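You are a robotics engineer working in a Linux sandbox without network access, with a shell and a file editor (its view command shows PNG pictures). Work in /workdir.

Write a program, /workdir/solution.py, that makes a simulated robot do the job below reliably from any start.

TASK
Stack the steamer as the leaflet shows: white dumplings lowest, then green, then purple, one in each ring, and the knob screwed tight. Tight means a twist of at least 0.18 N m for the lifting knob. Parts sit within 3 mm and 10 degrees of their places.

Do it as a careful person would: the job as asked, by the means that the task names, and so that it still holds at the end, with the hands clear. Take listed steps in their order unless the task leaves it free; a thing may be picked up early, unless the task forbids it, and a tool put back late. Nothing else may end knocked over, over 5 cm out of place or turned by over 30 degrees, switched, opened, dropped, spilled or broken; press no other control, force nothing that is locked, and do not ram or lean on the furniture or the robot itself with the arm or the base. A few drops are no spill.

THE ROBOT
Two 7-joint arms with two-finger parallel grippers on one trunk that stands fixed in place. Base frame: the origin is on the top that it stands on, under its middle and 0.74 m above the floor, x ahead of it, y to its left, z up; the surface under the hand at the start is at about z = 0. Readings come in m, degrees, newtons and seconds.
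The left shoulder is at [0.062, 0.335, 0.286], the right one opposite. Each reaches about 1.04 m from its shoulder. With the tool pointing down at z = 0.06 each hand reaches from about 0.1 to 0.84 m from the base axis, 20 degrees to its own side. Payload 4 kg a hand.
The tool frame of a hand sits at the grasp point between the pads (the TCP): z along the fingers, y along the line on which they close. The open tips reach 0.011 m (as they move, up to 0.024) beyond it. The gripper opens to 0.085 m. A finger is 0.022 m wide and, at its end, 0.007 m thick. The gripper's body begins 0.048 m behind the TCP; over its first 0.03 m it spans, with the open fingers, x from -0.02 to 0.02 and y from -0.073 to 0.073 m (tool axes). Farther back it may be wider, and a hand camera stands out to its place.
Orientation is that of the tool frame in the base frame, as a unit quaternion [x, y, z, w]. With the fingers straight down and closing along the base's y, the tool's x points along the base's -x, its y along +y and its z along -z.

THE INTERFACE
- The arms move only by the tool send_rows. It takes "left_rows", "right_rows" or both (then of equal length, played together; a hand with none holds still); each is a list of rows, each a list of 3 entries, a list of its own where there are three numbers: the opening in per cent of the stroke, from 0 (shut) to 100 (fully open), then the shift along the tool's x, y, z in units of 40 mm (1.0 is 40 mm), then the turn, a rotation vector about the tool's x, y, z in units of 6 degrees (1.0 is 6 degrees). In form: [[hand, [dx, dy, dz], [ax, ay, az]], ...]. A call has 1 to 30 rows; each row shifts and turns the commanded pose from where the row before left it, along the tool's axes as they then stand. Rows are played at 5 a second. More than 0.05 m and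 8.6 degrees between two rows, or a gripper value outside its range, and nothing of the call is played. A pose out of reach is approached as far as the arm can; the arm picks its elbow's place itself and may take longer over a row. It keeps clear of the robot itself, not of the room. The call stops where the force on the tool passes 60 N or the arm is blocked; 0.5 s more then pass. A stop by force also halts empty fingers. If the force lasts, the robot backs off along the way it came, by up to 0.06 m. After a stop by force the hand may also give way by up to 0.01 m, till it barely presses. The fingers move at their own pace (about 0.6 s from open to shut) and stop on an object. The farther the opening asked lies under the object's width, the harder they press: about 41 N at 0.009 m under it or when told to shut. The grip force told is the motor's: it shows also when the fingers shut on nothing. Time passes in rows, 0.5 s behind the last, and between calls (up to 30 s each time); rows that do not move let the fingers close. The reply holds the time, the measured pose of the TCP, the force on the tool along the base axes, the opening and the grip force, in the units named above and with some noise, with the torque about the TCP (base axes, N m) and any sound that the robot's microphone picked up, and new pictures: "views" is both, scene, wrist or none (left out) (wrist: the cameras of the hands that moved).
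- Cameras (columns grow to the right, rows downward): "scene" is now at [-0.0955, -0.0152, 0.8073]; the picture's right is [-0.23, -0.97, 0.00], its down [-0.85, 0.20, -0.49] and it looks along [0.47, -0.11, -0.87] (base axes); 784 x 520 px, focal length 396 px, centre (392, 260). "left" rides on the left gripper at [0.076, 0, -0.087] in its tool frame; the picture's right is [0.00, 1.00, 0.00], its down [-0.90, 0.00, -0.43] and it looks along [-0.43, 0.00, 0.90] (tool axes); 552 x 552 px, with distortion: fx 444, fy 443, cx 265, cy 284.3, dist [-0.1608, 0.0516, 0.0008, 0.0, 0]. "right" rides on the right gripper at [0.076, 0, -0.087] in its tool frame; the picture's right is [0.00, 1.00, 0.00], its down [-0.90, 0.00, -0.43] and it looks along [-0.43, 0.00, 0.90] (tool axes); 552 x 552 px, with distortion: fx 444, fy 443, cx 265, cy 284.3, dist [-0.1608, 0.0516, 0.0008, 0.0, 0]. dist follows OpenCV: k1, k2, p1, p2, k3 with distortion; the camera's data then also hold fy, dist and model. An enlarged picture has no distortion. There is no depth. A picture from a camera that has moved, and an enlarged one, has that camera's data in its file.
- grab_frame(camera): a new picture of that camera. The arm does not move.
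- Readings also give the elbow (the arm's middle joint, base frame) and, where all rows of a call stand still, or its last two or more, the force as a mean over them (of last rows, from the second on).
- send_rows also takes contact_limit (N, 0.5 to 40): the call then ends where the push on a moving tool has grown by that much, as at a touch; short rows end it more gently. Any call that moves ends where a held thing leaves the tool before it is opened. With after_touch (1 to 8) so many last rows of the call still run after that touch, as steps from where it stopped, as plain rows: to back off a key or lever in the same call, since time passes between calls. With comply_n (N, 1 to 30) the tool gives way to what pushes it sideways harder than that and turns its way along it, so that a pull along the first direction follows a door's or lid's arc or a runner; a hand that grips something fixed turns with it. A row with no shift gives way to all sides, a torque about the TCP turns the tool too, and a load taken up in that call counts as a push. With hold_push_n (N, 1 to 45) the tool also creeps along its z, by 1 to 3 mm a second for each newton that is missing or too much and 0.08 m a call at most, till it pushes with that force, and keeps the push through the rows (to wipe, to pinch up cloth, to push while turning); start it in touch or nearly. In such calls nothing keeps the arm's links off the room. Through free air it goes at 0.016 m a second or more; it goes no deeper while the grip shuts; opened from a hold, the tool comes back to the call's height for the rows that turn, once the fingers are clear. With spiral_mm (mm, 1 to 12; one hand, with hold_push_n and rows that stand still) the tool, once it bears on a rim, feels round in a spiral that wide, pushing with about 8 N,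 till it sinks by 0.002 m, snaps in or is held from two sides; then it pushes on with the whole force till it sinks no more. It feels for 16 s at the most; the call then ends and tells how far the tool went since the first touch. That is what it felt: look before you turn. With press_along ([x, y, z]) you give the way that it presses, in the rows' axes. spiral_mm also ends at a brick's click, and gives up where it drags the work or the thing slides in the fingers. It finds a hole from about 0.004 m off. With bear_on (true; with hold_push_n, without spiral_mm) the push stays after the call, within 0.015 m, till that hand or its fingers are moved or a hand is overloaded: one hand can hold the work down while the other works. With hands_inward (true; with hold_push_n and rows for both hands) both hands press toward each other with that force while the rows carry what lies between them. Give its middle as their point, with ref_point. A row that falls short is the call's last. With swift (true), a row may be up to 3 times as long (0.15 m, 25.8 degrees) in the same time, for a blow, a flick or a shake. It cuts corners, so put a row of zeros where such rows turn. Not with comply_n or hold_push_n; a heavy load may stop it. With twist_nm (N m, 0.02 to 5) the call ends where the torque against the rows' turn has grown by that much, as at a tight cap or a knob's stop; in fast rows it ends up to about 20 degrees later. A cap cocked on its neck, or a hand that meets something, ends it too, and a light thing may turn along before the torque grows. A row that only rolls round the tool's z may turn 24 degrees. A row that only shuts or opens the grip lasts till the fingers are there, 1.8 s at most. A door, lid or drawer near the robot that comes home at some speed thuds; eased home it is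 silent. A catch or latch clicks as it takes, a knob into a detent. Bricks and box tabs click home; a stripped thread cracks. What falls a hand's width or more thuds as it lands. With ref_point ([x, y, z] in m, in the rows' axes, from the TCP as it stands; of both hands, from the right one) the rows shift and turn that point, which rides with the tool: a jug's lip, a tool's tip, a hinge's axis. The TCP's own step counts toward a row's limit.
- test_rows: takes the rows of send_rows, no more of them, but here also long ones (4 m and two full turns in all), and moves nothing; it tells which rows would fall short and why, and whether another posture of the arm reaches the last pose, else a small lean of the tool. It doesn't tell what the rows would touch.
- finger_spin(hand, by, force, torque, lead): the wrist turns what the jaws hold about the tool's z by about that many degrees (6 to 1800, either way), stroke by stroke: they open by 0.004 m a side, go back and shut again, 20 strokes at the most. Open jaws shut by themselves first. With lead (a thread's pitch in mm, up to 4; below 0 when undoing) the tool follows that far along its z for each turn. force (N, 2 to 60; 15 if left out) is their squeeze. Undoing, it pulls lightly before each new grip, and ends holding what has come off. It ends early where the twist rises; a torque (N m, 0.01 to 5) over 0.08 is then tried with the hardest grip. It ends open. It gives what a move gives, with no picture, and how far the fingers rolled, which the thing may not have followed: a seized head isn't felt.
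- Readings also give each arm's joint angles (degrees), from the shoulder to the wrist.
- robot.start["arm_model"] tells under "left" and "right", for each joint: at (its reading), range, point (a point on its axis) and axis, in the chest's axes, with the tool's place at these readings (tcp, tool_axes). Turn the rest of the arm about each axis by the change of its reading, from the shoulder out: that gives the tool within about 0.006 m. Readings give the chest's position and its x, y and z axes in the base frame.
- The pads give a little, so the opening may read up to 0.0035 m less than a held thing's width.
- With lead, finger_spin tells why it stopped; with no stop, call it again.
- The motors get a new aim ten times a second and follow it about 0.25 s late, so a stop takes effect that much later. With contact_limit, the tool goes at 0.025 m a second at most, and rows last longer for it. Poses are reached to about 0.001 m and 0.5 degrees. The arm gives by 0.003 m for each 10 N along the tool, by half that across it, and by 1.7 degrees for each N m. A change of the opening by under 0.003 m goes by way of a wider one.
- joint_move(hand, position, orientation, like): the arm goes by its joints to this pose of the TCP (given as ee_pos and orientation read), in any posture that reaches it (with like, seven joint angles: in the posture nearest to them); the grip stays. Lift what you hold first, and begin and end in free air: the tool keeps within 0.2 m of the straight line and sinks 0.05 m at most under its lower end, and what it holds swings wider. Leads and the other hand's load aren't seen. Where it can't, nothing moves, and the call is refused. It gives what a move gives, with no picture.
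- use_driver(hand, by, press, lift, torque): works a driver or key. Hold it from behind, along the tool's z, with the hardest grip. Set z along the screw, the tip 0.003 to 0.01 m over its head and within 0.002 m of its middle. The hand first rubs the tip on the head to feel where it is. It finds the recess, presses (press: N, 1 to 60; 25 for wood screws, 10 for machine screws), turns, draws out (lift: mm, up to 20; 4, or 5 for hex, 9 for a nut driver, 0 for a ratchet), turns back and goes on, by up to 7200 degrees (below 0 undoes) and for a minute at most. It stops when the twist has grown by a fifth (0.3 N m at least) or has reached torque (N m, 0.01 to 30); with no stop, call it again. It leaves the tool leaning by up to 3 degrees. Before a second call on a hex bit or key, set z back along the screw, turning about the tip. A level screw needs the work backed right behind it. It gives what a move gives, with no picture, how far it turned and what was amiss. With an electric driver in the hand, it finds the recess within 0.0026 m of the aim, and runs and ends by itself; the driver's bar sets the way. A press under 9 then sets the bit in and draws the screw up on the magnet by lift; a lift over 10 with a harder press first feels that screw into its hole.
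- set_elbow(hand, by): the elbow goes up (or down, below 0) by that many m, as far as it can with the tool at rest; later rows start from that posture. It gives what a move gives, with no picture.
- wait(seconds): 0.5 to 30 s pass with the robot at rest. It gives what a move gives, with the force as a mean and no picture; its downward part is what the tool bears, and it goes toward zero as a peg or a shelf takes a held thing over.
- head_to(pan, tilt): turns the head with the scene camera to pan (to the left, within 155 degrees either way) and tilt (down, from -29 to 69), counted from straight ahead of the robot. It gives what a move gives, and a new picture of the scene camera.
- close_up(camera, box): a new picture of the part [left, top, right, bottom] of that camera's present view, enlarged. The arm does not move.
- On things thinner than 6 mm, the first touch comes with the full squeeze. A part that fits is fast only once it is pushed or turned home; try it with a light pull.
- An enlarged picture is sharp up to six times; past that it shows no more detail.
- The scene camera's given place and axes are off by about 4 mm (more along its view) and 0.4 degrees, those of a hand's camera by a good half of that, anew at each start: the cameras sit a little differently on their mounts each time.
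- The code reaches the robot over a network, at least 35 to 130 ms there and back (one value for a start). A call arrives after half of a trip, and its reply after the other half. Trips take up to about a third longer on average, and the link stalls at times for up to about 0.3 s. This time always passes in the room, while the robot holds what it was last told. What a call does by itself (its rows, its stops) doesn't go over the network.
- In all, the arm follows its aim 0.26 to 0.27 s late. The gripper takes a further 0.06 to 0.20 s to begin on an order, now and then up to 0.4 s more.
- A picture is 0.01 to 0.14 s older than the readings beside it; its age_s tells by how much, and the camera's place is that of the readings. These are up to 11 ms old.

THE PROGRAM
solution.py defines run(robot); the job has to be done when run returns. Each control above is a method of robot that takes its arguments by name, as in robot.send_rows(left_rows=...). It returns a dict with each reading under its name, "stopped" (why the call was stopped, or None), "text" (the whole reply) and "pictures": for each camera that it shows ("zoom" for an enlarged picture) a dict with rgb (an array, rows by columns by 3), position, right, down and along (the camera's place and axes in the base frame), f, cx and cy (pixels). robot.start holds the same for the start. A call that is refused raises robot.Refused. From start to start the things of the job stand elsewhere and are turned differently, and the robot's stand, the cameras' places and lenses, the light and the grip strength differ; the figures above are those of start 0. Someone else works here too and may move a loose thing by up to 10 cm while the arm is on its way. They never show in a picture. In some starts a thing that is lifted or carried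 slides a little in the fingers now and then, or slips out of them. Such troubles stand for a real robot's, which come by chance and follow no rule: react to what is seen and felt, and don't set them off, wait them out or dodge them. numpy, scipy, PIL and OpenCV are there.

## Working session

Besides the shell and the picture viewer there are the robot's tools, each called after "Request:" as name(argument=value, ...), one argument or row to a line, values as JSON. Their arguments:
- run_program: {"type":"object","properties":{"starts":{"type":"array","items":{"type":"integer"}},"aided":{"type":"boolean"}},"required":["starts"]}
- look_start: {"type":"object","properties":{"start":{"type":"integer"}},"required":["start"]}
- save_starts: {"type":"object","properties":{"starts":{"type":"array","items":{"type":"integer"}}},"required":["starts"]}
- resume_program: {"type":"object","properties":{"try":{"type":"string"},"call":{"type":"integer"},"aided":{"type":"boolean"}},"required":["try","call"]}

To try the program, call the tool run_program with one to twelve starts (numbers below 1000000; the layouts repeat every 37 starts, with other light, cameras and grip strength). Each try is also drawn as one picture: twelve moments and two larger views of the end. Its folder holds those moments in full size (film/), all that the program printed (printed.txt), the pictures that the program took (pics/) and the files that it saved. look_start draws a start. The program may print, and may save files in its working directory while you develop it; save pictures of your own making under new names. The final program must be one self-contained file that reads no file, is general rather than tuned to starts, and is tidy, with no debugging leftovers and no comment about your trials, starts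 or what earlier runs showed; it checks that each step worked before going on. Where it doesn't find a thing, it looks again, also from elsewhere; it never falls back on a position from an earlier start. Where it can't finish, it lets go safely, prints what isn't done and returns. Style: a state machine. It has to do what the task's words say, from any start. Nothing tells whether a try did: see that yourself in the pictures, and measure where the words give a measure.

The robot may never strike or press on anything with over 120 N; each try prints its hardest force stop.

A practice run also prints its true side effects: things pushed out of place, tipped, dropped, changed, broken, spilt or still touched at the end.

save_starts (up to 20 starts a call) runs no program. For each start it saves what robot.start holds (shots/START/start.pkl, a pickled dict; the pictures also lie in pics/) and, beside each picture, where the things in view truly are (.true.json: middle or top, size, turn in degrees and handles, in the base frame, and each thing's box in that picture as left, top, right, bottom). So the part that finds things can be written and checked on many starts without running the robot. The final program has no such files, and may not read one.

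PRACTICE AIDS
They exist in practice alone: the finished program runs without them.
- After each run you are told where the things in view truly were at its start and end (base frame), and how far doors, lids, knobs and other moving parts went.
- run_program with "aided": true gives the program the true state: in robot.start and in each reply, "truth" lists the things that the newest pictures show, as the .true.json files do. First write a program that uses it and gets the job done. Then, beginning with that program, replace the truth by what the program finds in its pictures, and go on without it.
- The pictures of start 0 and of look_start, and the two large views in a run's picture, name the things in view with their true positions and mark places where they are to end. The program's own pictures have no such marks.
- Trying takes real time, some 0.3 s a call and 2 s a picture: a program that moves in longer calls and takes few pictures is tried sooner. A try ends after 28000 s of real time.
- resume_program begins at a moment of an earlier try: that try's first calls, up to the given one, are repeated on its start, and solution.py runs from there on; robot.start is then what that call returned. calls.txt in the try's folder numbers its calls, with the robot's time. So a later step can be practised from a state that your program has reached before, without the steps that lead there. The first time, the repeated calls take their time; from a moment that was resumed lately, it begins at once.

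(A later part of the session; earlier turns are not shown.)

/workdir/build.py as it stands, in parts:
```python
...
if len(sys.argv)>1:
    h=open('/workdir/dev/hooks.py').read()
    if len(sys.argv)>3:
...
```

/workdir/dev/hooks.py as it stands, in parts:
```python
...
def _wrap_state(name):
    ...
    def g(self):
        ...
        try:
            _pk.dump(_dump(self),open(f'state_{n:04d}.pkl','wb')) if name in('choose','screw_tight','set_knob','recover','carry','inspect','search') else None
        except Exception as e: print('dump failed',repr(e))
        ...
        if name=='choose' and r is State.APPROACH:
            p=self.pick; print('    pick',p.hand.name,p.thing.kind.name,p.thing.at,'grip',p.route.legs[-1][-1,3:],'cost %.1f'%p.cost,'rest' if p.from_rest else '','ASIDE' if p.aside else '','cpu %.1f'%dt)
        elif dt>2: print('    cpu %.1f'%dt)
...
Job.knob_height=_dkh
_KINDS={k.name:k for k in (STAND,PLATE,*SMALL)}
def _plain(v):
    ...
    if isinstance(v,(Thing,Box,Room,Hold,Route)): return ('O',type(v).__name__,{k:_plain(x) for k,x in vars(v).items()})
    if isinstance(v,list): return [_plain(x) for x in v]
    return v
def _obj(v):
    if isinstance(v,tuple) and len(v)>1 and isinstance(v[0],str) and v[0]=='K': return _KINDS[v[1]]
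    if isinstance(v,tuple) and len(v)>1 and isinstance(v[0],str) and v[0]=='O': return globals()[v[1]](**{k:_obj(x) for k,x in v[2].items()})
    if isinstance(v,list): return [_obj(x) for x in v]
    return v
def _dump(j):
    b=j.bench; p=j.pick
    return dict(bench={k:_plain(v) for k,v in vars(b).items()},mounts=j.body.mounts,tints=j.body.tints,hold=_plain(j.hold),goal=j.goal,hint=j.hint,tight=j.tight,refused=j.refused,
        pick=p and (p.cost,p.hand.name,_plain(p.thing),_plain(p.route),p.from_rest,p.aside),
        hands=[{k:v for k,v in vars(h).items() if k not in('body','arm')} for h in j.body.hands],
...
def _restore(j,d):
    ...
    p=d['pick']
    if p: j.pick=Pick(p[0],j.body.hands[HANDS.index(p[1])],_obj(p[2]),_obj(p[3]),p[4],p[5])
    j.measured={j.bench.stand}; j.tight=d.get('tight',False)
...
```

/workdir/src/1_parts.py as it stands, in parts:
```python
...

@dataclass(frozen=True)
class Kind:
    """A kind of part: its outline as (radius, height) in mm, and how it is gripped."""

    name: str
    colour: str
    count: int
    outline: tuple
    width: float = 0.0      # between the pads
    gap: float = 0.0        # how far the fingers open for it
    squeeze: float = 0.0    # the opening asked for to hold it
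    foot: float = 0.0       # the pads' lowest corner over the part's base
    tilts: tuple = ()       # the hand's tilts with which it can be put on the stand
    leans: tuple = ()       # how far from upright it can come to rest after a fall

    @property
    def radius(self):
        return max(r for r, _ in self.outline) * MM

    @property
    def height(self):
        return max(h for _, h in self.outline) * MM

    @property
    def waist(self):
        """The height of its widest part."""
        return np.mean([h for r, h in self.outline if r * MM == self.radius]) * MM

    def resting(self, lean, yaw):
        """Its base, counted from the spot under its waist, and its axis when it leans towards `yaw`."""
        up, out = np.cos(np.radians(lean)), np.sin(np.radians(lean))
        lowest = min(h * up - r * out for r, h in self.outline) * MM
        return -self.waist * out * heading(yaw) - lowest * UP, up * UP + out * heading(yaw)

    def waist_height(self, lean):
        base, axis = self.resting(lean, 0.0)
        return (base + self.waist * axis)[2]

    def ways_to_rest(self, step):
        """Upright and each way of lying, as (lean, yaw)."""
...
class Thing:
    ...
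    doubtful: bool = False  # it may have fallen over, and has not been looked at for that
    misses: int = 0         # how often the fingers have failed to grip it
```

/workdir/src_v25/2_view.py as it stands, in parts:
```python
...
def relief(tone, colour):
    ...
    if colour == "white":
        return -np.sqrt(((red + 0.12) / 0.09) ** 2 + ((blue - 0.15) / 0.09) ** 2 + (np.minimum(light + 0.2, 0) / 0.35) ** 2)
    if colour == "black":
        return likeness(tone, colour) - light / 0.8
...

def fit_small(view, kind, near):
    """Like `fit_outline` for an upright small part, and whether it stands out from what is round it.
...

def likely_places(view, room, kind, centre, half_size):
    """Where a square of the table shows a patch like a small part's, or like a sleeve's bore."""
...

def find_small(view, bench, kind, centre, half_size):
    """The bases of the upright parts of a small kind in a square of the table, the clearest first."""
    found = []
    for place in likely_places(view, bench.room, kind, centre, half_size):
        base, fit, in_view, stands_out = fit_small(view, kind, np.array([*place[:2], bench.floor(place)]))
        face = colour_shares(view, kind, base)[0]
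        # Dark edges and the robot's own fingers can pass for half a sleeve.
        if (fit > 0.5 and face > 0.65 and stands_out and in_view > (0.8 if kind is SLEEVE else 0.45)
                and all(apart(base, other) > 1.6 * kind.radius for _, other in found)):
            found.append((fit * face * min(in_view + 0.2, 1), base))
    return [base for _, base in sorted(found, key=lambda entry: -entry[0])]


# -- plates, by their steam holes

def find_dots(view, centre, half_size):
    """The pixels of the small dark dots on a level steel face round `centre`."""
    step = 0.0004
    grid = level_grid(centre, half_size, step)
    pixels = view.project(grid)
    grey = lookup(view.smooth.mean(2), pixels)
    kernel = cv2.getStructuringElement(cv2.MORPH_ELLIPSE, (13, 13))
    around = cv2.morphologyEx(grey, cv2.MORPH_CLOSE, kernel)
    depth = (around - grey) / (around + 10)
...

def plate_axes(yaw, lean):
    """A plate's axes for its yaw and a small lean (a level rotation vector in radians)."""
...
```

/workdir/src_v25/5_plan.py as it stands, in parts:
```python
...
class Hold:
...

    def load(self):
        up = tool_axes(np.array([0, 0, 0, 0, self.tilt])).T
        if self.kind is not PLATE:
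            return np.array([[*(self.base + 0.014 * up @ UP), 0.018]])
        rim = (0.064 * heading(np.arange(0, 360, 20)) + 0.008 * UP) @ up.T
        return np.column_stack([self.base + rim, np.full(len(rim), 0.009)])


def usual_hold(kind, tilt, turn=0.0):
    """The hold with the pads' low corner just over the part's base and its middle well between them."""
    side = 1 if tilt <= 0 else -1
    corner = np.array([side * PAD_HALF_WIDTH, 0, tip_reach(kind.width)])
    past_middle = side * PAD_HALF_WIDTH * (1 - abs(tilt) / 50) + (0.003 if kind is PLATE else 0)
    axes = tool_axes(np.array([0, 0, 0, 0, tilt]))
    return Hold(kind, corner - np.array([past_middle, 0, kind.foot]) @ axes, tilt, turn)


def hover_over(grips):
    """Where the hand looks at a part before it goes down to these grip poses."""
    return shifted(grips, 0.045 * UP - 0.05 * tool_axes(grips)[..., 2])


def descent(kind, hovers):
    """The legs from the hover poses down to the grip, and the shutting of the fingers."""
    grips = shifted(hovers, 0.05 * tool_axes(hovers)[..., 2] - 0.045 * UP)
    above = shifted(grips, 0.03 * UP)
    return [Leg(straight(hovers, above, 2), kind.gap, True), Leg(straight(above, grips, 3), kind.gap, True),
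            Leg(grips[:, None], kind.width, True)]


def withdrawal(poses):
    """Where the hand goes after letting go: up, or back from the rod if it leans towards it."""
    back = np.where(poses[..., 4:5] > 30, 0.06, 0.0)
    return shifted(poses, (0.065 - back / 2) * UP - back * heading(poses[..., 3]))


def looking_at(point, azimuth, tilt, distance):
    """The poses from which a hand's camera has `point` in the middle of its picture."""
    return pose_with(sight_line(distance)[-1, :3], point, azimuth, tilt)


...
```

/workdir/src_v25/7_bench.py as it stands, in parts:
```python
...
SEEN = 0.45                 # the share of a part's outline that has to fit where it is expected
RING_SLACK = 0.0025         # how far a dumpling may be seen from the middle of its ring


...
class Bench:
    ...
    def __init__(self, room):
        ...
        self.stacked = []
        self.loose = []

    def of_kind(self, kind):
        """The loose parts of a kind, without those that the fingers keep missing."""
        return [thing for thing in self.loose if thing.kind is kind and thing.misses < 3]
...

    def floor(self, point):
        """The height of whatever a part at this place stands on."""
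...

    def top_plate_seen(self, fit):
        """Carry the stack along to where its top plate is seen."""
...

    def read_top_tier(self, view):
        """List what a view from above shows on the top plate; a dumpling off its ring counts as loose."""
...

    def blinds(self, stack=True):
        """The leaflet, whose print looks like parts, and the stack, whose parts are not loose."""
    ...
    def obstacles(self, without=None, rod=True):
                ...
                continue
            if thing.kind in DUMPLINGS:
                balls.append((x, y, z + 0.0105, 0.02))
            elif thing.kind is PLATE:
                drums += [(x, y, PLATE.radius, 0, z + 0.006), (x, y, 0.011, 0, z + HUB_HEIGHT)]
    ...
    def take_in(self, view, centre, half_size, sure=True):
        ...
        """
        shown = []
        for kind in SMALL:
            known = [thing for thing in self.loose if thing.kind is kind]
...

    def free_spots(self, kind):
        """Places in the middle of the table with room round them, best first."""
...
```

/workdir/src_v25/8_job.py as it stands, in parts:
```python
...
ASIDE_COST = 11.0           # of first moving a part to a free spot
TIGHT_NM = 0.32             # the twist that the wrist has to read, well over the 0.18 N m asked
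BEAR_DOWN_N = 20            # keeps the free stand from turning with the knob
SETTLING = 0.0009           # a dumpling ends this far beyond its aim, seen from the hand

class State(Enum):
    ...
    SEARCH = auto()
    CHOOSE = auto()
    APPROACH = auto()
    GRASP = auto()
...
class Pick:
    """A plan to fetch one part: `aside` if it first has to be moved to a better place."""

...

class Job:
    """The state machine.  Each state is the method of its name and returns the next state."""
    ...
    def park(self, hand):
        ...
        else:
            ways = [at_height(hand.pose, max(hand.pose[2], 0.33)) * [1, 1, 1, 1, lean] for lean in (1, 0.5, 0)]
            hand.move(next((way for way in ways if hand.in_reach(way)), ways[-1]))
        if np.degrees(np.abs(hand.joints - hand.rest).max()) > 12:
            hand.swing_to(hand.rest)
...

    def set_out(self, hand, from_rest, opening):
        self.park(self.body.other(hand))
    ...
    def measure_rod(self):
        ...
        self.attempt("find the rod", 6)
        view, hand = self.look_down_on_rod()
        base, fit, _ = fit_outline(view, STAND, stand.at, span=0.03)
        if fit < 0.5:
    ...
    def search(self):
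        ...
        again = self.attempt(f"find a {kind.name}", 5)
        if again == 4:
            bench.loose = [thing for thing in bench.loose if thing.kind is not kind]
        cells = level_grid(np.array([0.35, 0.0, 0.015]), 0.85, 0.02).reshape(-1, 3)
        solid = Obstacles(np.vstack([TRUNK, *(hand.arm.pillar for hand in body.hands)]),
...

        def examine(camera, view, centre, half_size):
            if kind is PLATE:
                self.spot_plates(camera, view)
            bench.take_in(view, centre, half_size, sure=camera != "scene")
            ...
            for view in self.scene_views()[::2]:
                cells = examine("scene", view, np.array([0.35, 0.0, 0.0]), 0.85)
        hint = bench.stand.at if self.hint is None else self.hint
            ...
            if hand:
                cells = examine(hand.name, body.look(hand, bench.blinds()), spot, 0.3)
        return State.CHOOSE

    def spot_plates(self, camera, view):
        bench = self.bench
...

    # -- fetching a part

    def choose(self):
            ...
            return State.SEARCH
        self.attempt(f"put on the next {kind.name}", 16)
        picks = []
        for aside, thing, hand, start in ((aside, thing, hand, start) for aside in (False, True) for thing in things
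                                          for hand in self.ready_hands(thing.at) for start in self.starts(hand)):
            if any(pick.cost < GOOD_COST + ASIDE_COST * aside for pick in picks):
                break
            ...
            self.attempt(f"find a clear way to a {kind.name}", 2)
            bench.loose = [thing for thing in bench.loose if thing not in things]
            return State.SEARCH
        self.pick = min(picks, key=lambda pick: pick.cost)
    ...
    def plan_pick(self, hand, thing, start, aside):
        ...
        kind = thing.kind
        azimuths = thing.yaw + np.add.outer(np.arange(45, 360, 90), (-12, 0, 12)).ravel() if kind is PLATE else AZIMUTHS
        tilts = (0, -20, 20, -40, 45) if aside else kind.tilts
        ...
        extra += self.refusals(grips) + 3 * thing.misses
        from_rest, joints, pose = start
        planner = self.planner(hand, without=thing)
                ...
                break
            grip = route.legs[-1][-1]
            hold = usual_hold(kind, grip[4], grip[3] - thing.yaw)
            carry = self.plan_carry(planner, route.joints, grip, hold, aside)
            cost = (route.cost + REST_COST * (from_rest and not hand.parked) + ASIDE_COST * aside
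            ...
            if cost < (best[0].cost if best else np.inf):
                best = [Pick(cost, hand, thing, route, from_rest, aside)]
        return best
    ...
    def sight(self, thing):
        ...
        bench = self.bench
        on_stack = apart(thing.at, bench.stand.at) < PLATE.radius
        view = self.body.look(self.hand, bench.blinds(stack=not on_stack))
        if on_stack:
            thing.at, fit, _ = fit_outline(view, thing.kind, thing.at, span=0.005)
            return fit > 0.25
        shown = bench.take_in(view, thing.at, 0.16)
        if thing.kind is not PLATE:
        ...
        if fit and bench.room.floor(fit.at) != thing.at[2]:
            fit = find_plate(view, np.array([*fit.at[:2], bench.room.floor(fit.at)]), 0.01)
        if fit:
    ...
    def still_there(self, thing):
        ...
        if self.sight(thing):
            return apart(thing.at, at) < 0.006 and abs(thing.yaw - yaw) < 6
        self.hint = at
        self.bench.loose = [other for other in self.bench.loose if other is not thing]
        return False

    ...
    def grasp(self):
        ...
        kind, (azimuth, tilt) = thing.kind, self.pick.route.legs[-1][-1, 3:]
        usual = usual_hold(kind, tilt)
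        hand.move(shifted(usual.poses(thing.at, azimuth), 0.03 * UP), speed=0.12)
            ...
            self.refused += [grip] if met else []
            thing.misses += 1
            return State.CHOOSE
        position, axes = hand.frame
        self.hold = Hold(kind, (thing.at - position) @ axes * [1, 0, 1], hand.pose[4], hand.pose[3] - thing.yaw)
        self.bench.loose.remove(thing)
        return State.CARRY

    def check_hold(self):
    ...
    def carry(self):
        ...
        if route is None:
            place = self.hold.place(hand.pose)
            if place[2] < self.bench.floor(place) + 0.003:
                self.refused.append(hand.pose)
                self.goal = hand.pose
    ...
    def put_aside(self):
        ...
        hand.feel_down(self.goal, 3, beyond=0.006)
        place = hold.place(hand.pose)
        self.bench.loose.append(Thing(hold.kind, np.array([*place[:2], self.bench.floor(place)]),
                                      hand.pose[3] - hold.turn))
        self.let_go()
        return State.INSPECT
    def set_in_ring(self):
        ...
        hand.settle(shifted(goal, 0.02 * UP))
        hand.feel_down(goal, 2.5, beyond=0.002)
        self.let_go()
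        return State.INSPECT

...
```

```bash
cd /workdir && ls runs | tail -22; for d in runs/026* runs/027*; do echo $d; grep -E "^(TURN|RAN|SPIN)" $d/printed.txt | cut -c1-260; done; python tmp/t22.py 2>&1 | tail -60
```

```text
021_start11
021_start13
021_start2
021_start4
021_start6
021_start8
022_start11
023_start11
024_start11
025_start1
025_start14
025_start15
025_start16
025_start17
025_start18
025_start19
025_start2
026_start18
027_start18
028_start12
028_start4
028_start9
runs/026_start18
runs/027_start18
RAN DOWN {'knob': [-120.0], 'stand': [-13.0], 'n': 9}
TURN 50 T 0.1 P 5 op 0.0356 stopped True hand 2.0 z 0.2008 {'knob': [-120.0], 'stand': [-13.0], 'n': 9} {'knob': [-122.0], 'stand': [-13.0], 'n': 9} {'knob': [-122.0], 'stand': [-13.0], 'n': 9}
TURN 50 T 0.14 P 5 op 0.0356 stopped True hand 9.8 z 0.2013 {'knob': [-122.0], 'stand': [-13.0], 'n': 9} {'knob': [-132.0], 'stand': [-13.0], 'n': 9} {'knob': [-132.0], 'stand': [-13.0], 'n': 9}
TURN 50 T 0.18 P 5 op 0.0345 stopped True hand 6.0 z 0.2017 {'knob': [-132.0], 'stand': [-13.0], 'n': 9} {'knob': [-138.0], 'stand': [-13.0], 'n': 9} {'knob': [-138.0], 'stand': [-13.0], 'n': 9}
TURN 50 T 0.22 P 5 op 0.0339 stopped True hand 8.1 z 0.2014 {'knob': [-138.0], 'stand': [-13.0], 'n': 9} {'knob': [-142.0], 'stand': [-13.0], 'n': 9} {'knob': [-142.0], 'stand': [-13.0], 'n': 9}
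TURN 50 T 0.25 P 5 op 0.0353 stopped True hand 13.8 z 0.1992 {'knob': [-142.0], 'stand': [-13.0], 'n': 9} {'knob': [-145.0], 'stand': [-13.0], 'n': 9} {'knob': [-145.0], 'stand': [-13.0], 'n': 9}
TURN 50 T 0.28 P 5 op 0.0353 stopped True hand 15.1 z 0.2002 {'knob': [-145.0], 'stand': [-13.0], 'n': 9} {'knob': [-150.0], 'stand': [-13.0], 'n': 9} {'knob': [-150.0], 'stand': [-13.0], 'n': 9}
TURN 50 T 0.31 P 5 op 0.036 stopped True hand 22.1 z 0.2005 {'knob': [-150.0], 'stand': [-13.0], 'n': 9} {'knob': [-152.0], 'stand': [-13.0], 'n': 9} {'knob': [-152.0], 'stand': [-13.0], 'n': 9}
TURN -20 T 0.14 P 5 op 0.0358 stopped True hand -0.7 z 0.2018 {'knob': [-152.0], 'stand': [-13.0], 'n': 9} {'knob': [-152.0], 'stand': [-13.0], 'n': 9} {'knob': [-152.0], 'stand': [-13.0], 'n': 9}
TURN -20 T 0.18 P 5 op 0.036 stopped True hand -0.8 z 0.2006 {'knob': [-152.0], 'stand': [-13.0], 'n': 9} {'knob': [-150.0], 'stand': [-13.0], 'n': 9} {'knob': [-150.0], 'stand': [-13.0], 'n': 9}
TURN -20 T 0.22 P 5 op 0.0364 stopped False hand -19.6 z 0.2018 {'knob': [-150.0], 'stand': [-13.0], 'n': 9} {'knob': [-130.0], 'stand': [-13.0], 'n': 9} {'knob': [-130.0], 'stand': [-13.0], 'n': 9}
TURN -20 T 0.25 P 5 op 0.0359 stopped False hand -20.1 z 0.1995 {'knob': [-130.0], 'stand': [-13.0], 'n': 9} {'knob': [-110.0], 'stand': [-13.0], 'n': 9} {'knob': [-110.0], 'stand': [-13.0], 'n': 9}
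TURN 50 T 0.22 P 0 op 0.036 stopped False hand 49.5 z 0.201 {'knob': [-110.0], 'stand': [-13.0], 'n': 9} {'knob': [-142.0], 'stand': [-13.0], 'n': 9} {'knob': [-142.0], 'stand': [-13.0], 'n': 9}
TURN 50 T 0.25 P 0 op 0.0353 stopped True hand 14.3 z 0.2009 {'knob': [-142.0], 'stand': [-13.0], 'n': 9} {'knob': [-146.0], 'stand': [-13.0], 'n': 9} {'knob': [-146.0], 'stand': [-13.0], 'n': 9}
TURN 50 T 0.28 P 0 op 0.0354 stopped True hand 14.0 z 0.2009 {'knob': [-146.0], 'stand': [-13.0], 'n': 9} {'knob': [-149.0], 'stand': [-13.0], 'n': 9} {'knob': [-149.0], 'stand': [-13.0], 'n': 9}
TURN 50 T 0.31 P 0 op 0.035 stopped True hand 13.7 z 0.2008 {'knob': [-149.0], 'stand': [-13.0], 'n': 9} {'knob': [-152.0], 'stand': [-13.0], 'n': 9} {'knob': [-152.0], 'stand': [-13.0], 'n': 9}
TURN -40 T 0.5 P 5 op 0.036 stopped False hand -39.9 z 0.2011 {'knob': [-152.0], 'stand': [-13.0], 'n': 9} {'knob': [-113.0], 'stand': [-13.0], 'n': 9} {'knob': [-113.0], 'stand': [-13.0], 'n': 9}
SPIN clock: 1000.6
(25, 15, 498) purple 3 False [ 0.06  0.84  0.92  0.85  0.92 -1.   16.  ]
(25, 15, 514) purple 1 False [ 0.06  0.95  1.2   0.95  1.2  -1.   16.  ]
(25, 15, 514) purple 3 False [ 0.    0.85  0.83  0.85  0.84 -1.   16.  ]
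(25, 15, 536) purple 1 False [ 0.    0.85  1.25  0.85  1.25 -1.   16.  ]
(25, 15, 536) purple 3 False [ 0.    0.76  0.87  0.77  0.87 -1.   16.  ]
(25, 15, 615) purple 1 False [ 0.    0.9   1.18  0.9   1.17 -1.   16.  ]
(25, 15, 615) purple 3 False [ 0.    0.69  0.69  0.69  0.69 -1.   16.  ]
(25, 16, 424) purple 0 False [ 0.    0.78  1.4   0.78  1.4  -1.   16.  ]
(25, 16, 447) purple 0 False [ 0.    0.76  1.34  0.76  1.34 -1.   16.  ]
(25, 16, 447) purple 3 False [ 0.    0.92  1.96  0.92  1.96 -1.   16.  ]
(25, 16, 469) purple 0 False [ 0.    0.78  1.4   0.78  1.4  -1.   16.  ]
(25, 16, 469) purple 3 False [ 0.    0.93  1.85  0.93  1.85 -1.   16.  ]
(25, 16, 492) purple 0 False [ 0.    0.88  1.33  0.88  1.33 -1.   16.  ]
(25, 16, 492) purple 3 False [ 0.    0.88  2.18  0.88  2.18 -1.   16.  ]
(25, 16, 515) purple 0 False [ 0.    0.86  1.46  0.86  1.46 -1.   16.  ]
(25, 16, 515) purple 3 False [ 0.    0.94  1.88  0.94  1.87 -1.   16.  ]
(25, 16, 538) purple 0 False [ 0.    0.8   1.41  0.8   1.41 -1.   16.  ]
(25, 16, 538) purple 3 False [ 0.    0.87  1.75  0.87  1.75 -1.   16.  ]
(25, 16, 622) purple 0 False [ 0.    0.72  1.44  0.72  1.44 -1.   16.  ]
(25, 16, 622) purple 3 False [ 0.    0.92  1.81  0.92  1.8  -1.   16.  ]
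(25, 17, 527) purple 1 False [ 0.    0.89  1.74  0.89  1.74 -1.   16.  ]
(25, 17, 551) purple 1 False [ 0.    0.94  1.75  0.94  1.75 -1.   16.  ]
(25, 17, 551) purple 2 False [ 0.    0.96  1.27  0.96  1.27 -1.   16.  ]
(25, 17, 572) purple 1 False [ 0.    0.91  2.03  0.91  2.03 -1.   16.  ]
(25, 17, 572) purple 2 False [ 0.    0.95  1.14  0.95  1.14 -1.   16.  ]
(25, 17, 598) purple 1 False [ 0.    0.86  1.73  0.86  1.73 -1.   16.  ]
(25, 17, 598) purple 2 False [ 0.    0.87  0.98  0.87  0.98 -1.   16.  ]
(25, 17, 686) purple 1 False [ 0.06  0.86  1.73  0.86  1.74 -1.   16.  ]
(25, 17, 686) purple 2 False [ 0.    0.88  1.14  0.88  1.14 -1.   16.  ]
(25, 18, 379) purple 2 False [ 0.    0.92  1.04  0.92  1.04 -1.   16.  ]
(25, 18, 399) purple 2 False [ 0.    0.92  1.    0.92  0.99 -1.   16.  ]
(25, 18, 399) purple 3 False [ 0.    0.8   0.32  0.8   0.32 -1.   16.  ]
(25, 18, 420) purple 2 False [ 0.    0.9   0.76  0.9   0.76 -1.   16.  ]
(25, 18, 420) purple 3 False [ 0.06  0.9   0.57  0.9   0.57 -1.   16.  ]
(25, 18, 441) purple 2 False [ 0.    0.92  0.97  0.92  0.97 -1.   16.  ]
(25, 18, 441) purple 3 False [ 0.    0.83  0.46  0.83  0.46 -1.   16.  ]
(25, 18, 467) purple 2 False [ 0.    0.92  1.09  0.92  1.09 -1.   16.  ]
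(25, 18, 489) purple 2 False [ 0.    0.91  1.09  0.92  1.09 -1.   16.  ]
(25, 18, 627) purple 2 False [ 0.25  0.82  7.27  0.83  7.15 -1.   16.  ]
(25, 18, 627) purple 3 True [ 0.    0.74  2.23  0.74  2.23  0.75 16.  ]
(25, 18, 645) purple 3 True [ 0.    0.74  2.25  0.74  2.25  0.34 16.  ]
(25, 18, 668) purple 2 False [ 0.    0.88  0.74  0.88  0.74 -1.   16.  ]
(25, 19, 393) purple 0 False [ 0.    0.83  1.18  0.83  1.18 -1.   16.  ]
(25, 19, 413) purple 0 False [ 0.    0.81  1.19  0.81  1.19 -1.   16.  ]
(25, 19, 433) purple 0 False [ 0.    0.84  1.13  0.84  1.12 -1.   16.  ]
(25, 19, 433) purple 1 False [ 0.    0.92  1.36  0.92  1.35 -1.   16.  ]
(25, 19, 453) purple 0 False [ 0.    0.91  1.12  0.91  1.12 -1.   16.  ]
(25, 19, 453) purple 1 False [ 0.    0.92  1.36  0.92  1.36 -1.   16.  ]
(25, 19, 476) purple 0 False [ 0.    0.87  1.02  0.87  1.02 -1.   16.  ]
(25, 19, 476) purple 1 False [ 0.    0.91  1.55  0.91  1.55 -1.   16.  ]
(25, 19, 501) purple 0 False [ 0.    0.84  1.23  0.84  1.22 -1.   16.  ]
(25, 19, 501) purple 1 False [ 0.    0.91  1.43  0.91  1.43 -1.   16.  ]
(25, 19, 571) purple 0 False [ 0.    0.81  1.18  0.81  1.18 -1.   16.  ]
(25, 19, 571) purple 1 False [ 0.    0.91  1.29  0.91  1.29 -1.   16.  ]
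(25, 2, 108) white 0 True [ 0.    0.25  0.58  0.25  0.59  0.94 16.  ]
(25, 2, 132) white 0 True [ 0.    0.31  0.55  0.31  0.57  0.77 16.  ]
(25, 2, 157) white 0 True [ 0.    0.34  0.42  0.33  0.41  0.53 16.  ]
(25, 2, 183) white 0 True [ 0.    0.25 19.96  0.18  4.94  2.18 16.  ]
(25, 2, 183) white 3 True [ 0.    0.53  1.56  0.53  1.57  0.58 16.  ]
(25, 2, 257) white 0 True [ 0.    0.31 19.46  0.18  5.15  2.4  16.  ]
```

```bash
cd /workdir && cat > tmp/e30.py <<'EOF'
exec(open('dev/sub.py').read())

# ---- cameras
between('2_view.py','def fit_small(','def likely_places(','''@dataclass
class Sighting:
    """Where a view puts a small part, and how well its outline and its face bear that out."""

    at: np.ndarray
    fit: float
    in_view: float
    face: float
    stands_out: bool


def fit_small(view, thing):
    """Fit a small part near its spot, standing or lying as it is thought to.

    An upright sleeve on dark ground is known by its bore, if the view is close enough to show that.
    """
    kind = thing.kind
    offset, axis = kind.resting(thing.lean, thing.yaw)
    base, fit, in_view = fit_outline(view, kind, thing.at + offset, axis, span=0.009)
    stands_out = colour_shares(view, kind, base, axis)[1] < (fit - 0.62 if kind is SLEEVE else 0.35)
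    if kind is SLEEVE and not thing.lean and (fit < 0.8 or not stands_out) and view.scale_at(base) > 1000:
        by_bore = fit_outline(view, BORE, thing.at, span=0.009)
        if by_bore[1] > max(fit + 0.1, 0.88):
            base, fit, in_view, stands_out = *by_bore, True
    return Sighting(base - offset, fit, in_view, colour_shares(view, kind, base, axis)[0], stands_out)


def how_it_rests(views, thing):
    """The spot, lean and yaw of a small part that fit these views best, and how well they fit."""
    options = []
    for lean, yaw in thing.kind.ways_to_rest(15):
        offset, axis = thing.kind.resting(lean, yaw)
        bases, fits, _ = zip(*(fit_outline(view, thing.kind, thing.at + offset, axis) for view in views))
        spot = np.average(bases, 0, np.add(fits, 1e-6)) - offset
        options.append((spot, lean, yaw, np.mean(fits) + 0.03 * (lean == 0)))
    return max(options, key=lambda option: option[-1])


''')
between('2_view.py','def find_small(','# -- plates, by','''def find_small(view, bench, kind, centre, half_size):
    """The parts of a small kind that show in a square of the table, the clearest first.

    They are taken to stand upright unless one of that kind has been dropped.
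    """
    dropped, found = kind in bench.dropped, []
    for place, (lean, yaw) in product(likely_places(view, bench.room, kind, centre, half_size),
                                      kind.ways_to_rest(30) if dropped else [(0, 0.0)]):
        thing = Thing(kind, bench.spot_under(place), yaw, lean, doubtful=dropped)
        seen = fit_small(view, thing)
        # Dark edges and the robot's own fingers can pass for half a sleeve.
        if (seen.fit > (0.7 if lean else 0.5) and seen.face > 0.65 and seen.stands_out
                and seen.in_view > (0.8 if kind is SLEEVE else 0.45)):
            thing.at = seen.at
            found.append((seen.fit * seen.face * min(seen.in_view + 0.2, 1), thing))
    things = []
    for _, thing in sorted(found, key=lambda entry: -entry[0]):
        if all(apart(thing.at, other.at) > 1.6 * kind.radius for other in things):
            things.append(thing)
    return things


''')
sub('2_view.py','''def plate_axes(yaw, lean):''','''def holes_shown(view, ring, yaw):
    """The share of a ring's steam holes that show; a dumpling in the ring covers them all."""
    dots, grey = ring + RING_DOTS @ about_z(yaw).T, view.smooth.mean(2)
    around = np.sort(view.sample(grey, dots[:, None] + 0.0026 * heading(np.arange(0, 360, 60))))[:, 1]
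    return np.mean((around - view.sample(grey, dots)) / (around + 10) > 0.04)


def plate_axes(yaw, lean):''')
sub('2_view.py','''        return -np.sqrt(((red + 0.12) / 0.09) ** 2 + ((blue - 0.15) / 0.09) ** 2 + (np.minimum(light + 0.2, 0) / 0.35) ** 2)
''','''        shade = np.minimum(light + 0.2, 0)
        return -np.sqrt(((red + 0.12) / 0.09) ** 2 + ((blue - 0.15) / 0.09) ** 2 + (shade / 0.35) ** 2)
''')

# ---- planner
between('5_plan.py','    def load(self):','def hover_over(','''    def load(self):
        """The part as spheres in the tool's axes."""
        level = level_in_tool(self.tilt)
        if self.kind is not PLATE:
            return np.array([[*(self.base + 0.014 * UP @ level), 0.018]])
        rim = (0.064 * heading(np.arange(0, 360, 20)) + 0.008 * UP) @ level
        return np.column_stack([self.base + rim, np.full(len(rim), 0.009)])

    def swung(self, lean, swing):
        """The hold for setting down a part that lay at `lean`, once the hand has tilted on by `swing`."""
        waist = self.base + self.kind.waist_height(lean) * UP @ level_in_tool(self.tilt)
        base = waist - self.kind.waist_height(lean - abs(swing)) * UP @ level_in_tool(self.tilt + swing)
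        return Hold(self.kind, base, self.tilt + swing, self.turn)


def level_in_tool(tilt):
    """Ahead, left and up, as rows in the axes of a tool with that tilt."""
    return tool_axes(np.array([0, 0, 0, 0, tilt]))


def usual_hold(kind, tilt, lean=0.0, turn=0.0):
    """The hold with the pads' low corner just over the ground and the part's middle well between them."""
    tip = tip_reach(kind.width)
    if lean:
        height, angle = kind.waist_height(lean), np.radians(tilt)
        depth = min((height - 0.0025 - PAD_HALF_WIDTH * abs(np.sin(angle))) / np.cos(angle), 0.009)
        return Hold(kind, np.array([0, 0, tip - depth]) - height * UP @ level_in_tool(tilt), tilt, turn)
    side = 1 if tilt <= 0 else -1
    corner = np.array([side * PAD_HALF_WIDTH, 0, tip])
    past_middle = side * PAD_HALF_WIDTH * (1 - abs(tilt) / 50) + (0.003 if kind is PLATE else 0)
    return Hold(kind, corner - np.array([past_middle, 0, kind.foot]) @ level_in_tool(tilt), tilt, turn)


def ways_to_grip(thing, aside):
    """Grips on a part as rows of azimuth, tilt, swing and cost.

    The swing is the change of tilt that rights a fallen part; a dumpling rolls up the last of
    the way by itself.  Without a swing, such a part is only moved to where there is more room.
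    """
    if thing.lean:
        swing = min(thing.lean, 100)
        return np.array([(thing.yaw + back, middle - sign * swing / 2, sign * swing, 0.0)
                         for back, sign in ((0, 1), (180, -1)) for middle in (3, 9)]
                        + [(thing.yaw + back, tilt, 0, 25.0) for back in (0, 180) for tilt in (0, -25, 30)])
    tilts = (0, -20, 20, -40, 45) if aside else thing.kind.tilts
    sides = [(azimuth, 0.0) for azimuth in AZIMUTHS]
    if thing.kind is PLATE:
        sides = [(thing.yaw + between + off, 0.05 * abs(off))
                 for between in range(45, 360, 90) for off in (-12, 0, 12)]
    return np.array([(azimuth, tilt, 0, cost + 0.02 * abs(tilt - tilts[0]))
                     for tilt in tilts for azimuth, cost in sides])


''')
sub('5_plan.py','''

@dataclass
class Hold:''','''
    def lifts(self, joints, start):
        """Poses straight over `start`, for when there is no route; those that keep the arm clear come first."""
        ends = np.array([at_height(start, max(start[2], height)) * [1, 1, 1, 1, lean]
                         for height in (0.33, TRAVEL_HEIGHT) for lean in (1, 0.5, 0)])
        _, points, reached = self.arm.follow(np.tile(joints, (len(ends), 1)), straight(start, ends, 6))
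        return ends[np.argsort(-np.minimum(self.arm_gap(points), 0.015) - 0.01 * reached, kind="stable")]


@dataclass
class Hold:''')

# ---- bench
sub('7_bench.py','''RING_SLACK = 0.0025         # how far a dumpling may be seen from the middle of its ring
''','''RING_SLACK = 0.0022         # how far a dumpling may be seen from the middle of its ring
KEPT_SLACK = 0.0028         # the same for one that has already passed
''')
sub('7_bench.py','''        self.loose = []

''','''        self.loose = []
        self.dropped = set()    # the kinds of which a part may have fallen over

''')
between('7_bench.py','    def floor(self, point):','    def top_plate_seen','''    def on_stand(self, point):
        return self.stand is not None and apart(point, self.stand.at) < PLATE.radius

    def spot_under(self, point):
        """Where a part would rest that came down at this place."""
        floor = self.room.floor(point)
        if self.on_stand(point):
            floor = STAND.height if self.top_plate is None else self.top_plate.at[2] + PLATE_SKIN
        return np.array([*point[:2], floor])

    def let_lie(self, kind, point, yaw):
        """Note a part that has left the fingers over this place."""
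        self.loose.append(Thing(kind, self.spot_under(point), yaw, doubtful=kind in self.dropped))

    def strike_off(self, *things):
        self.loose = [thing for thing in self.loose if thing not in things]

''')
between('7_bench.py','    def read_top_tier(','    def blinds(','''    def dumplings_shown(self, views):
        """The bases of the dumplings on the top plate, and the rings that are covered by no clear one."""
        kind, rings = DUMPLINGS[self.tiers - 1], self.rings()
        holes = np.array([max(holes_shown(view, ring, self.top_plate.yaw) for view in views) for ring in rings])

        def best_fit(near, span):
            return max((fit_outline(view, kind, near, span=span) for view in views), key=lambda found: found[1])

        between, bases = rings.mean(0) + (rings - rings.mean(0)) @ about_z(45).T, []
        for base, fit, _ in sorted((best_fit(near, 0.02) for near in (*rings, *between)), key=lambda found: -found[1]):
            if fit > SEEN and all(apart(base, other) > 1.5 * kind.radius for other in (*bases, *rings[holes > 0.95])):
                bases.append(base)
        unclear = [ring for ring in rings[holes < 0.4] if all(apart(ring, base) > kind.radius for base in bases)]
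        return bases + [best_fit(ring, 0.005)[0] for ring in unclear], unclear

    def read_top_tier(self, views):
        """List what is on the top plate and on the rod; the first view is from straight above.

        A dumpling off its ring counts as loose.  Returns the rings that did not show clearly.
        """
        tier, passed = self.tiers - 1, self.top_dumplings()
        self.stacked = [thing for thing in self.stacked if thing.at[2] <= self.top_plate.at[2]]
        self.strike_off(*(thing for thing in self.loose if self.on_stand(thing.at) and not thing.may_lie))
        fallen = [thing for thing in self.loose if self.on_stand(thing.at)]
        bases, unclear = self.dumplings_shown(views)
        for base in bases:
            known = any(apart(base, thing.at) < 0.003 for thing in passed)
            if known or all(apart(base, thing.at) > 0.03 for thing in fallen):
                in_ring = apart(base, self.rings()).min() < (KEPT_SLACK if known else RING_SLACK)
                (self.stacked if in_ring else self.loose).append(Thing(DUMPLINGS[tier], base))
        rod, fit, _ = fit_outline(views[0], ROD_END, self.stand.at, span=0.003)
        if fit > 0.7 and apart(rod, self.stand.at) < 0.0025:
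            self.stand.at = rod
        sleeve = Thing(SLEEVE, self.stand.at + seat_height(SLEEVE, tier) * UP)
        knob = Thing(KNOB, self.stand.at + KNOB_LOOSE * UP)
        if colour_shares(views[0], KNOB, knob.at)[0] > 0.6:
            self.stacked += [sleeve, knob]
        elif fit_outline(views[0], SLEEVE, sleeve.at, span=0.003)[1] > 0.6:
            self.stacked.append(sleeve)
        return unclear

''')
sub('7_bench.py','''            if thing.kind in DUMPLINGS:
                balls.append((x, y, z + 0.0105, 0.02))
''','''            if thing.may_lie:
                balls.append((x, y, z + 0.015, 0.021))
            elif thing.kind in DUMPLINGS:
                balls.append((x, y, z + 0.0105, 0.02))
''')
between('7_bench.py','        shown = []\n','    def free_spots','''        self.strike_off(*(thing for thing in self.loose if not self.still_loose(thing.kind)))
        shown = []
        for kind in filter(self.still_loose, SMALL):
            known = [thing for thing in self.loose if thing.kind is kind]
            for thing in known if sure else []:
                if view.sample(view.clear, circle_round(thing.at + 0.015 * UP, kind.radius)).mean() > 0.4:
                    seen = fit_small(view, thing)
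                    if seen.fit > SEEN and seen.face > (0.3 if seen.fit > 0.55 else 0.5):
                        thing.at = self.spot_under(seen.at)
                        shown.append(thing)
            for found in find_small(view, self, kind, centre, half_size):
                if (any(apart(found.at, plate.at) < PLATE.radius for plate in self.of_kind(PLATE))
                        or Obstacles(view.robot).gap(np.append(found.at, 0.0)[None])[0] < 0.005):
                    continue
                same = min((thing for thing in known if apart(thing.at, found.at) < 0.02),
                           key=lambda thing: apart(thing.at, found.at), default=found)
                if same is found:
                    self.loose.append(found)
                elif sure and same not in shown:
                    same.at, same.doubtful = found.at, found.doubtful
                shown.append(same)
            for thing in known if sure else []:
                rim = circle_round(thing.at + 0.015 * UP, kind.radius + 0.01)
                if thing not in shown and view.sample(view.clear, rim).mean() > 0.9:
                    if colour_shares(view, kind, thing.at)[0] < 0.3:
                        self.strike_off(thing)
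        return shown

''')
sub('1_parts.py','''    misses: int = 0         # how often the fingers have failed to grip it
''','''    misses: int = 0         # how often the fingers have failed to grip it

    @property
    def may_lie(self):
        return self.doubtful or self.lean > 0
''')

# ---- job
between('8_job.py','TIGHT_NM =','SETTLING','''RUN_DOWN_NM = 0.11          # the twist that ends the knob's free run
SNUG_NM = 0.22
TIGHT_NM = (0.31, 0.40)     # with a weak and with a strong grip; well over the 0.18 N m asked
''')
sub('8_job.py','''    CHOOSE = auto()
''','''    EXAMINE = auto()
    CHOOSE = auto()
''')
between('8_job.py','    """A plan to fetch one part','class Job','''    """A plan to fetch one part: `aside` if it first has to be moved to a better place, and there
    righted by a `swing` of the hand if it has fallen over."""

    cost: float
    hand: Hand
    thing: Thing
    route: Route
    from_rest: bool
    aside: bool
    swing: float


''')
sub('8_job.py','''            ways = [at_height(hand.pose, max(hand.pose[2], 0.33)) * [1, 1, 1, 1, lean] for lean in (1, 0.5, 0)]
            hand.move(next((way for way in ways if hand.in_reach(way)), ways[-1]))
''','''            lifts = planner.lifts(hand.joints, hand.pose)
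            hand.move(next(filter(hand.in_reach, lifts), lifts[0]))
''')
sub('8_job.py','''    def set_out(self''','''    def views_round(self, point, blinds):
        """Yield up to three slanting views of a point, each from another side."""
        goals = looking_at(point, *(np.ravel(part) for part in np.meshgrid(AZIMUTHS, (-20, 65))), 0.2)
        sides = bearing(goals[:, :3] + tool_axes(goals) @ CAMERA_PLACE - point)
        extra = np.zeros(len(goals))
        for _ in range(3):
            hand = self.go_and_look(self.ready_hands(point), goals, sight_line(0.15), extra)
            if hand is None:
                return
            view = self.body.look(hand, blinds)
            extra[np.abs(wrap(sides - bearing(view.position - point))) < 55] = np.inf
            yield view

    def set_out(self''')
sub('8_job.py','''        if again == 4:
            bench.loose = [thing for thing in bench.loose if thing.kind is not kind]
''','''        if again > 1 and kind.leans:
            bench.dropped.add(kind)
        if again == 4:
            bench.strike_off(*(thing for thing in bench.loose if thing.kind is kind))
''')
sub('8_job.py','def examine(camera, view, centre, half_size):','def still_unseen(camera, view, centre, half_size):')
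sub('8_job.py','cells = examine("scene"','cells = still_unseen("scene"')
sub('8_job.py','cells = examine(hand.name','cells = still_unseen(hand.name')
sub('8_job.py','self.spot_plates(camera, view)','self.spot_plates(view)')
between('8_job.py','    def spot_plates(','    # -- fetching a part','''    def spot_plates(self, view):
        bench = self.bench
        for middle in TableMap([view]).discs(bench.room):
            if all(apart(middle, thing.at) > 0.1 for thing in (bench.stand, *bench.of_kind(PLATE))):
                bench.loose.append(Thing(PLATE, bench.spot_under(middle)))

    def examine(self):
        """See from several sides whether a part that may have fallen stands upright, or else how it lies."""
        bench = self.bench
        self.attempt("see how a dropped part lies", 14)
        thing = min((thing for thing in bench.of_kind(self.step[0]) if thing.doubtful),
                    key=lambda thing: apart(thing.at, bench.stand.at))
        on_stand, views, fit = bench.on_stand(thing.at), [], 0.0
        for view in self.views_round(thing.at + 0.012 * UP, bench.blinds(stack=not on_stand)):
            if views or on_stand or thing in bench.take_in(view, thing.at, 0.16):
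                views.append(view)
            elif thing not in bench.loose:
                break
        if views:
            thing.at, thing.lean, thing.yaw, fit = how_it_rests(views, thing)
        if fit > SEEN:
            thing.doubtful = False
        else:
            bench.strike_off(thing)
        return State.INSPECT if on_stand else State.CHOOSE

''')
sub('8_job.py','''        self.attempt(f"put on the next {kind.name}", 16)
        picks = []
        for aside, thing, hand, start in ((aside, thing, hand, start) for aside in (False, True) for thing in things
                                          for hand in self.ready_hands(thing.at) for start in self.starts(hand)):
''','''        if all(thing.doubtful for thing in things) or (things[0].doubtful and bench.on_stand(things[0].at)):
            return State.EXAMINE
        self.attempt(f"put on the next {kind.name}", 16)
        things, picks = [thing for thing in things if not thing.doubtful], []
        options = ((aside, thing, hand, start) for aside in (False, True) for thing in things if aside or not thing.lean
                   for hand in self.ready_hands(thing.at) for start in self.starts(hand))
        for aside, thing, hand, start in options:
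''')
sub('8_job.py','''            bench.loose = [thing for thing in bench.loose if thing not in things]
''','''            bench.strike_off(*things)
''')
between('8_job.py','        azimuths = thing.yaw + np.add.outer(np.arange(45','        from_rest, joints, pose = start','''        ways = ways_to_grip(thing, aside)
        grips = np.array([usual_hold(kind, tilt, thing.lean).poses(thing.at, azimuth) for azimuth, tilt in ways[:, :2]])
        extra = ways[:, 3] + self.refusals(grips) + 3 * thing.misses
''')
sub('8_job.py','''            grip = route.legs[-1][-1]
            hold = usual_hold(kind, grip[4], grip[3] - thing.yaw)
''','''            grip, swing = route.legs[-1][-1], ways[route.choice, 2]
            hold = usual_hold(kind, grip[4], thing.lean, grip[3] - thing.yaw).swung(thing.lean, swing)
''')
sub('8_job.py','Pick(cost, hand, thing, route, from_rest, aside)','Pick(cost, hand, thing, route, from_rest, aside, swing)')
sub('8_job.py','''        on_stack = apart(thing.at, bench.stand.at) < PLATE.radius
        view = self.body.look(self.hand, bench.blinds(stack=not on_stack))
        if on_stack:
            thing.at, fit, _ = fit_outline(view, thing.kind, thing.at, span=0.005)
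            return fit > 0.25
''','''        on_stand = bench.on_stand(thing.at)
        view = self.body.look(self.hand, bench.blinds(stack=not on_stand))
        if on_stand:
            offset, axis = thing.kind.resting(thing.lean, thing.yaw)
            base, fit, _ = fit_outline(view, thing.kind, thing.at + offset, axis, span=0.005)
            thing.at = base - offset
            return fit > 0.25
''')
sub('8_job.py','''np.array([*fit.at[:2], bench.room.floor(fit.at)]), 0.01)''','''bench.spot_under(fit.at), 0.01)''')
sub('8_job.py','''            return apart(thing.at, at) < 0.006 and abs(thing.yaw - yaw) < 6
        self.hint = at
        self.bench.loose = [other for other in self.bench.loose if other is not thing]
''','''            return apart(thing.at, at) < 0.006 and abs(thing.yaw - yaw) < 6 and not thing.doubtful
        self.hint = at
        self.bench.strike_off(thing)
''')
sub('8_job.py','usual = usual_hold(kind, tilt)','usual = usual_hold(kind, tilt, thing.lean)')
sub('8_job.py','''            thing.misses += 1
''','''            thing.misses += 1
            thing.doubtful = kind in self.bench.dropped
''')
sub('8_job.py','''        self.hold = Hold(kind, (thing.at - position) @ axes * [1, 0, 1], hand.pose[4], hand.pose[3] - thing.yaw)
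        self.bench.loose.remove(thing)
''','''        hold = Hold(kind, (thing.at - position) @ axes * [1, 0, 1], hand.pose[4], hand.pose[3] - thing.yaw)
        self.hold, self.goal = hold.swung(thing.lean, self.pick.swing), grip
        self.bench.strike_off(thing)
''')
sub('8_job.py','''            place = self.hold.place(hand.pose)
            if place[2] < self.bench.floor(place) + 0.003:
''','''            if np.linalg.norm((hand.pose - pick.route.legs[-1][-1])[:3]) < 0.015:
''')
sub('8_job.py','''        place = hold.place(hand.pose)
        self.bench.loose.append(Thing(hold.kind, np.array([*place[:2], self.bench.floor(place)]),
                                      hand.pose[3] - hold.turn))
''','''        self.bench.let_lie(hold.kind, hold.place(hand.pose), hand.pose[3] - hold.turn)
''')
sub('8_job.py','''        hand.feel_down(goal, 2.5, beyond=0.002)
        self.let_go()
''','''        over = hand.feel_down(goal, 2.5, beyond=0.002)
        if over is not None and over > 0.009:
            return self.try_again()
        self.let_go()
''')
sub('8_job.py','"""Lift the part off the rod and set it down, so that both can be measured anew."""','"""Lift the part clear of the stack and set it down, so that both can be measured anew."""')
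between('8_job.py','        hand.opening, tight = KNOB.gap, False','    def knob_height','''        hand.opening, stops, misses = KNOB.gap, 0, 0
        for _ in range(28):
            if self.turn_knob(hand, grips[0, :3], stops, misses):
                stops += 1
            else:
                stops, misses = 0, misses + (stops > 1)
            if stops == 5 or misses == 4:
                break
        hand.settle(np.array([*grips[0, :3], hand.pose[3], 0.0]))
        height = self.knob_height(hand)
        self.tight = stops == 5 and height is not None and height < (seat + KNOB_LOOSE) / 2
        hand.move(withdrawal(hand.pose), speed=0.12)
        return State.INSPECT

    @staticmethod
    def turn_knob(hand, place, stops, misses):
        """One stroke from a fresh grip.  Returns whether the rising twist stopped it.

        Each stop in a row raises the twist that is asked for.  Each miss of the full twist, as
        when the pads slide, lowers that a little.  The push keeps the free stand from turning.
        """
        ahead, back = hand.room_to_roll()
        hand.roll(-np.clip(330 - ahead, 0, max(back - 30, 0)), 24)
        hand.settle(np.array([*place, hand.pose[3], 0.0]))
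        try:
            if abs(hand.grip(KNOB.squeeze) - KNOB.width) > 0.0035:
                raise Hindered("the fingers missed the knob")
            squeeze = float(hand.reading("finger_force"))
            push = np.interp(squeeze, (20, 40), (6, 12))
            if not stops:
                stroke = np.clip(hand.room_to_roll()[0] - 90, 30, 240)
                return hand.roll(stroke, 12, hold_push_n=push, twist_nm=RUN_DOWN_NM)
            full = np.interp(squeeze, (20, 40), TIGHT_NM) * 0.92 ** misses
            return hand.roll(40, 2, hold_push_n=push, twist_nm=SNUG_NM if stops == 1 else full)
        finally:
            hand.grip(KNOB.gap)
            hand.aim_at(*hand.frame)

''')
between('8_job.py','    def tighten(','    # -- checking','')
sub('8_job.py','''        bench.read_top_tier(view)
        return State.CHOOSE
''','''        views = [view]
        unclear = bench.read_top_tier(views)
        for view in self.views_round(unclear[0] + 0.012 * UP, bench.blinds(stack=False)) if unclear else ():
            views.append(view)
            if not bench.read_top_tier(views):
                break
        return State.CHOOSE
''')
sub('8_job.py','view, hand = self.look_down_on_rod()\n        if bench.steps_left()','view, _ = self.look_down_on_rod()\n        if bench.steps_left()')
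sub('8_job.py','''            self.bench.loose.append(self.pick.thing)
            self.let_go()
''','''            kind, self.hint = self.hold.kind, self.hold.place(self.hand.pose)
            self.bench.dropped.update([kind] if kind.leans else [])
            self.bench.let_lie(kind, self.hint, self.hand.pose[3] - self.hold.turn)
            self.let_go()
''')
sub('8_job.py','''                route = self.plan_carry(self.planner(hand), hand.joints, hand.pose, hold, aside=True)
                if route:
''','''                on_rod = apart(hold.place(hand.pose), self.bench.stand.at) < 0.006
                route = not on_rod and self.plan_carry(self.planner(hand), hand.joints, hand.pose, hold, aside=True)
                if route:
''')
sub('dev/hooks.py','''    if isinstance(v,list): return [_plain(x) for x in v]
''','''    if isinstance(v,list): return [_plain(x) for x in v]
    if isinstance(v,set): return ('S',[_plain(x) for x in v])
''')
sub('dev/hooks.py','''    if isinstance(v,list): return [_obj(x) for x in v]
''','''    if isinstance(v,list): return [_obj(x) for x in v]
    if isinstance(v,tuple) and len(v)>1 and isinstance(v[0],str) and v[0]=='S': return {_obj(x) for x in v[1]}
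''')
sub('dev/hooks.py','p.from_rest,p.aside),','p.from_rest,p.aside,p.swing),')
sub('dev/hooks.py','_obj(p[3]),p[4],p[5])','_obj(p[3]),p[4],p[5],(*p,0)[6])')
sub('dev/hooks.py',"'inspect','search')","'inspect','search','examine')")
sub('dev/hooks.py',"'ASIDE' if p.aside else ''","'ASIDE' if p.aside else '','SWING %d'%p.swing if p.thing.lean else ''")
sub('dev/hooks.py','_KINDS={','''_hir=how_it_rests
def how_it_rests(views,thing):
    r=_hir(views,thing); print('    rests',_N[0],len(views),thing.kind.name,r,*_truth(_JOB[0].body,r[0]+0.015*UP)); return r
_rtt=Bench.read_top_tier
def _drtt(self,views):
    r=_rtt(self,views)
    if r or len(views)>1: print('    unclear',_N[0],len(views),r)
    return r
Bench.read_top_tier=_drtt
_KINDS={''')
EOF
python tmp/e30.py && grep -n "\.floor(" src/*.py; python build.py; python -m pyflakes solution.py 2>&1 | head
```

```text
src/7_bench.py:65:        floor = self.room.floor(point)
src/7_bench.py:207:                chosen.append(spot + self.room.floor(spot) * UP)
src/8_job.py:216:            middle[2] = bench.room.floor(middle)
src/8_job.py:489:        if fit and bench.room.floor(fit.at) != thing.at[2]:
2493 lines
python3.13: No module named pyflakes
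```

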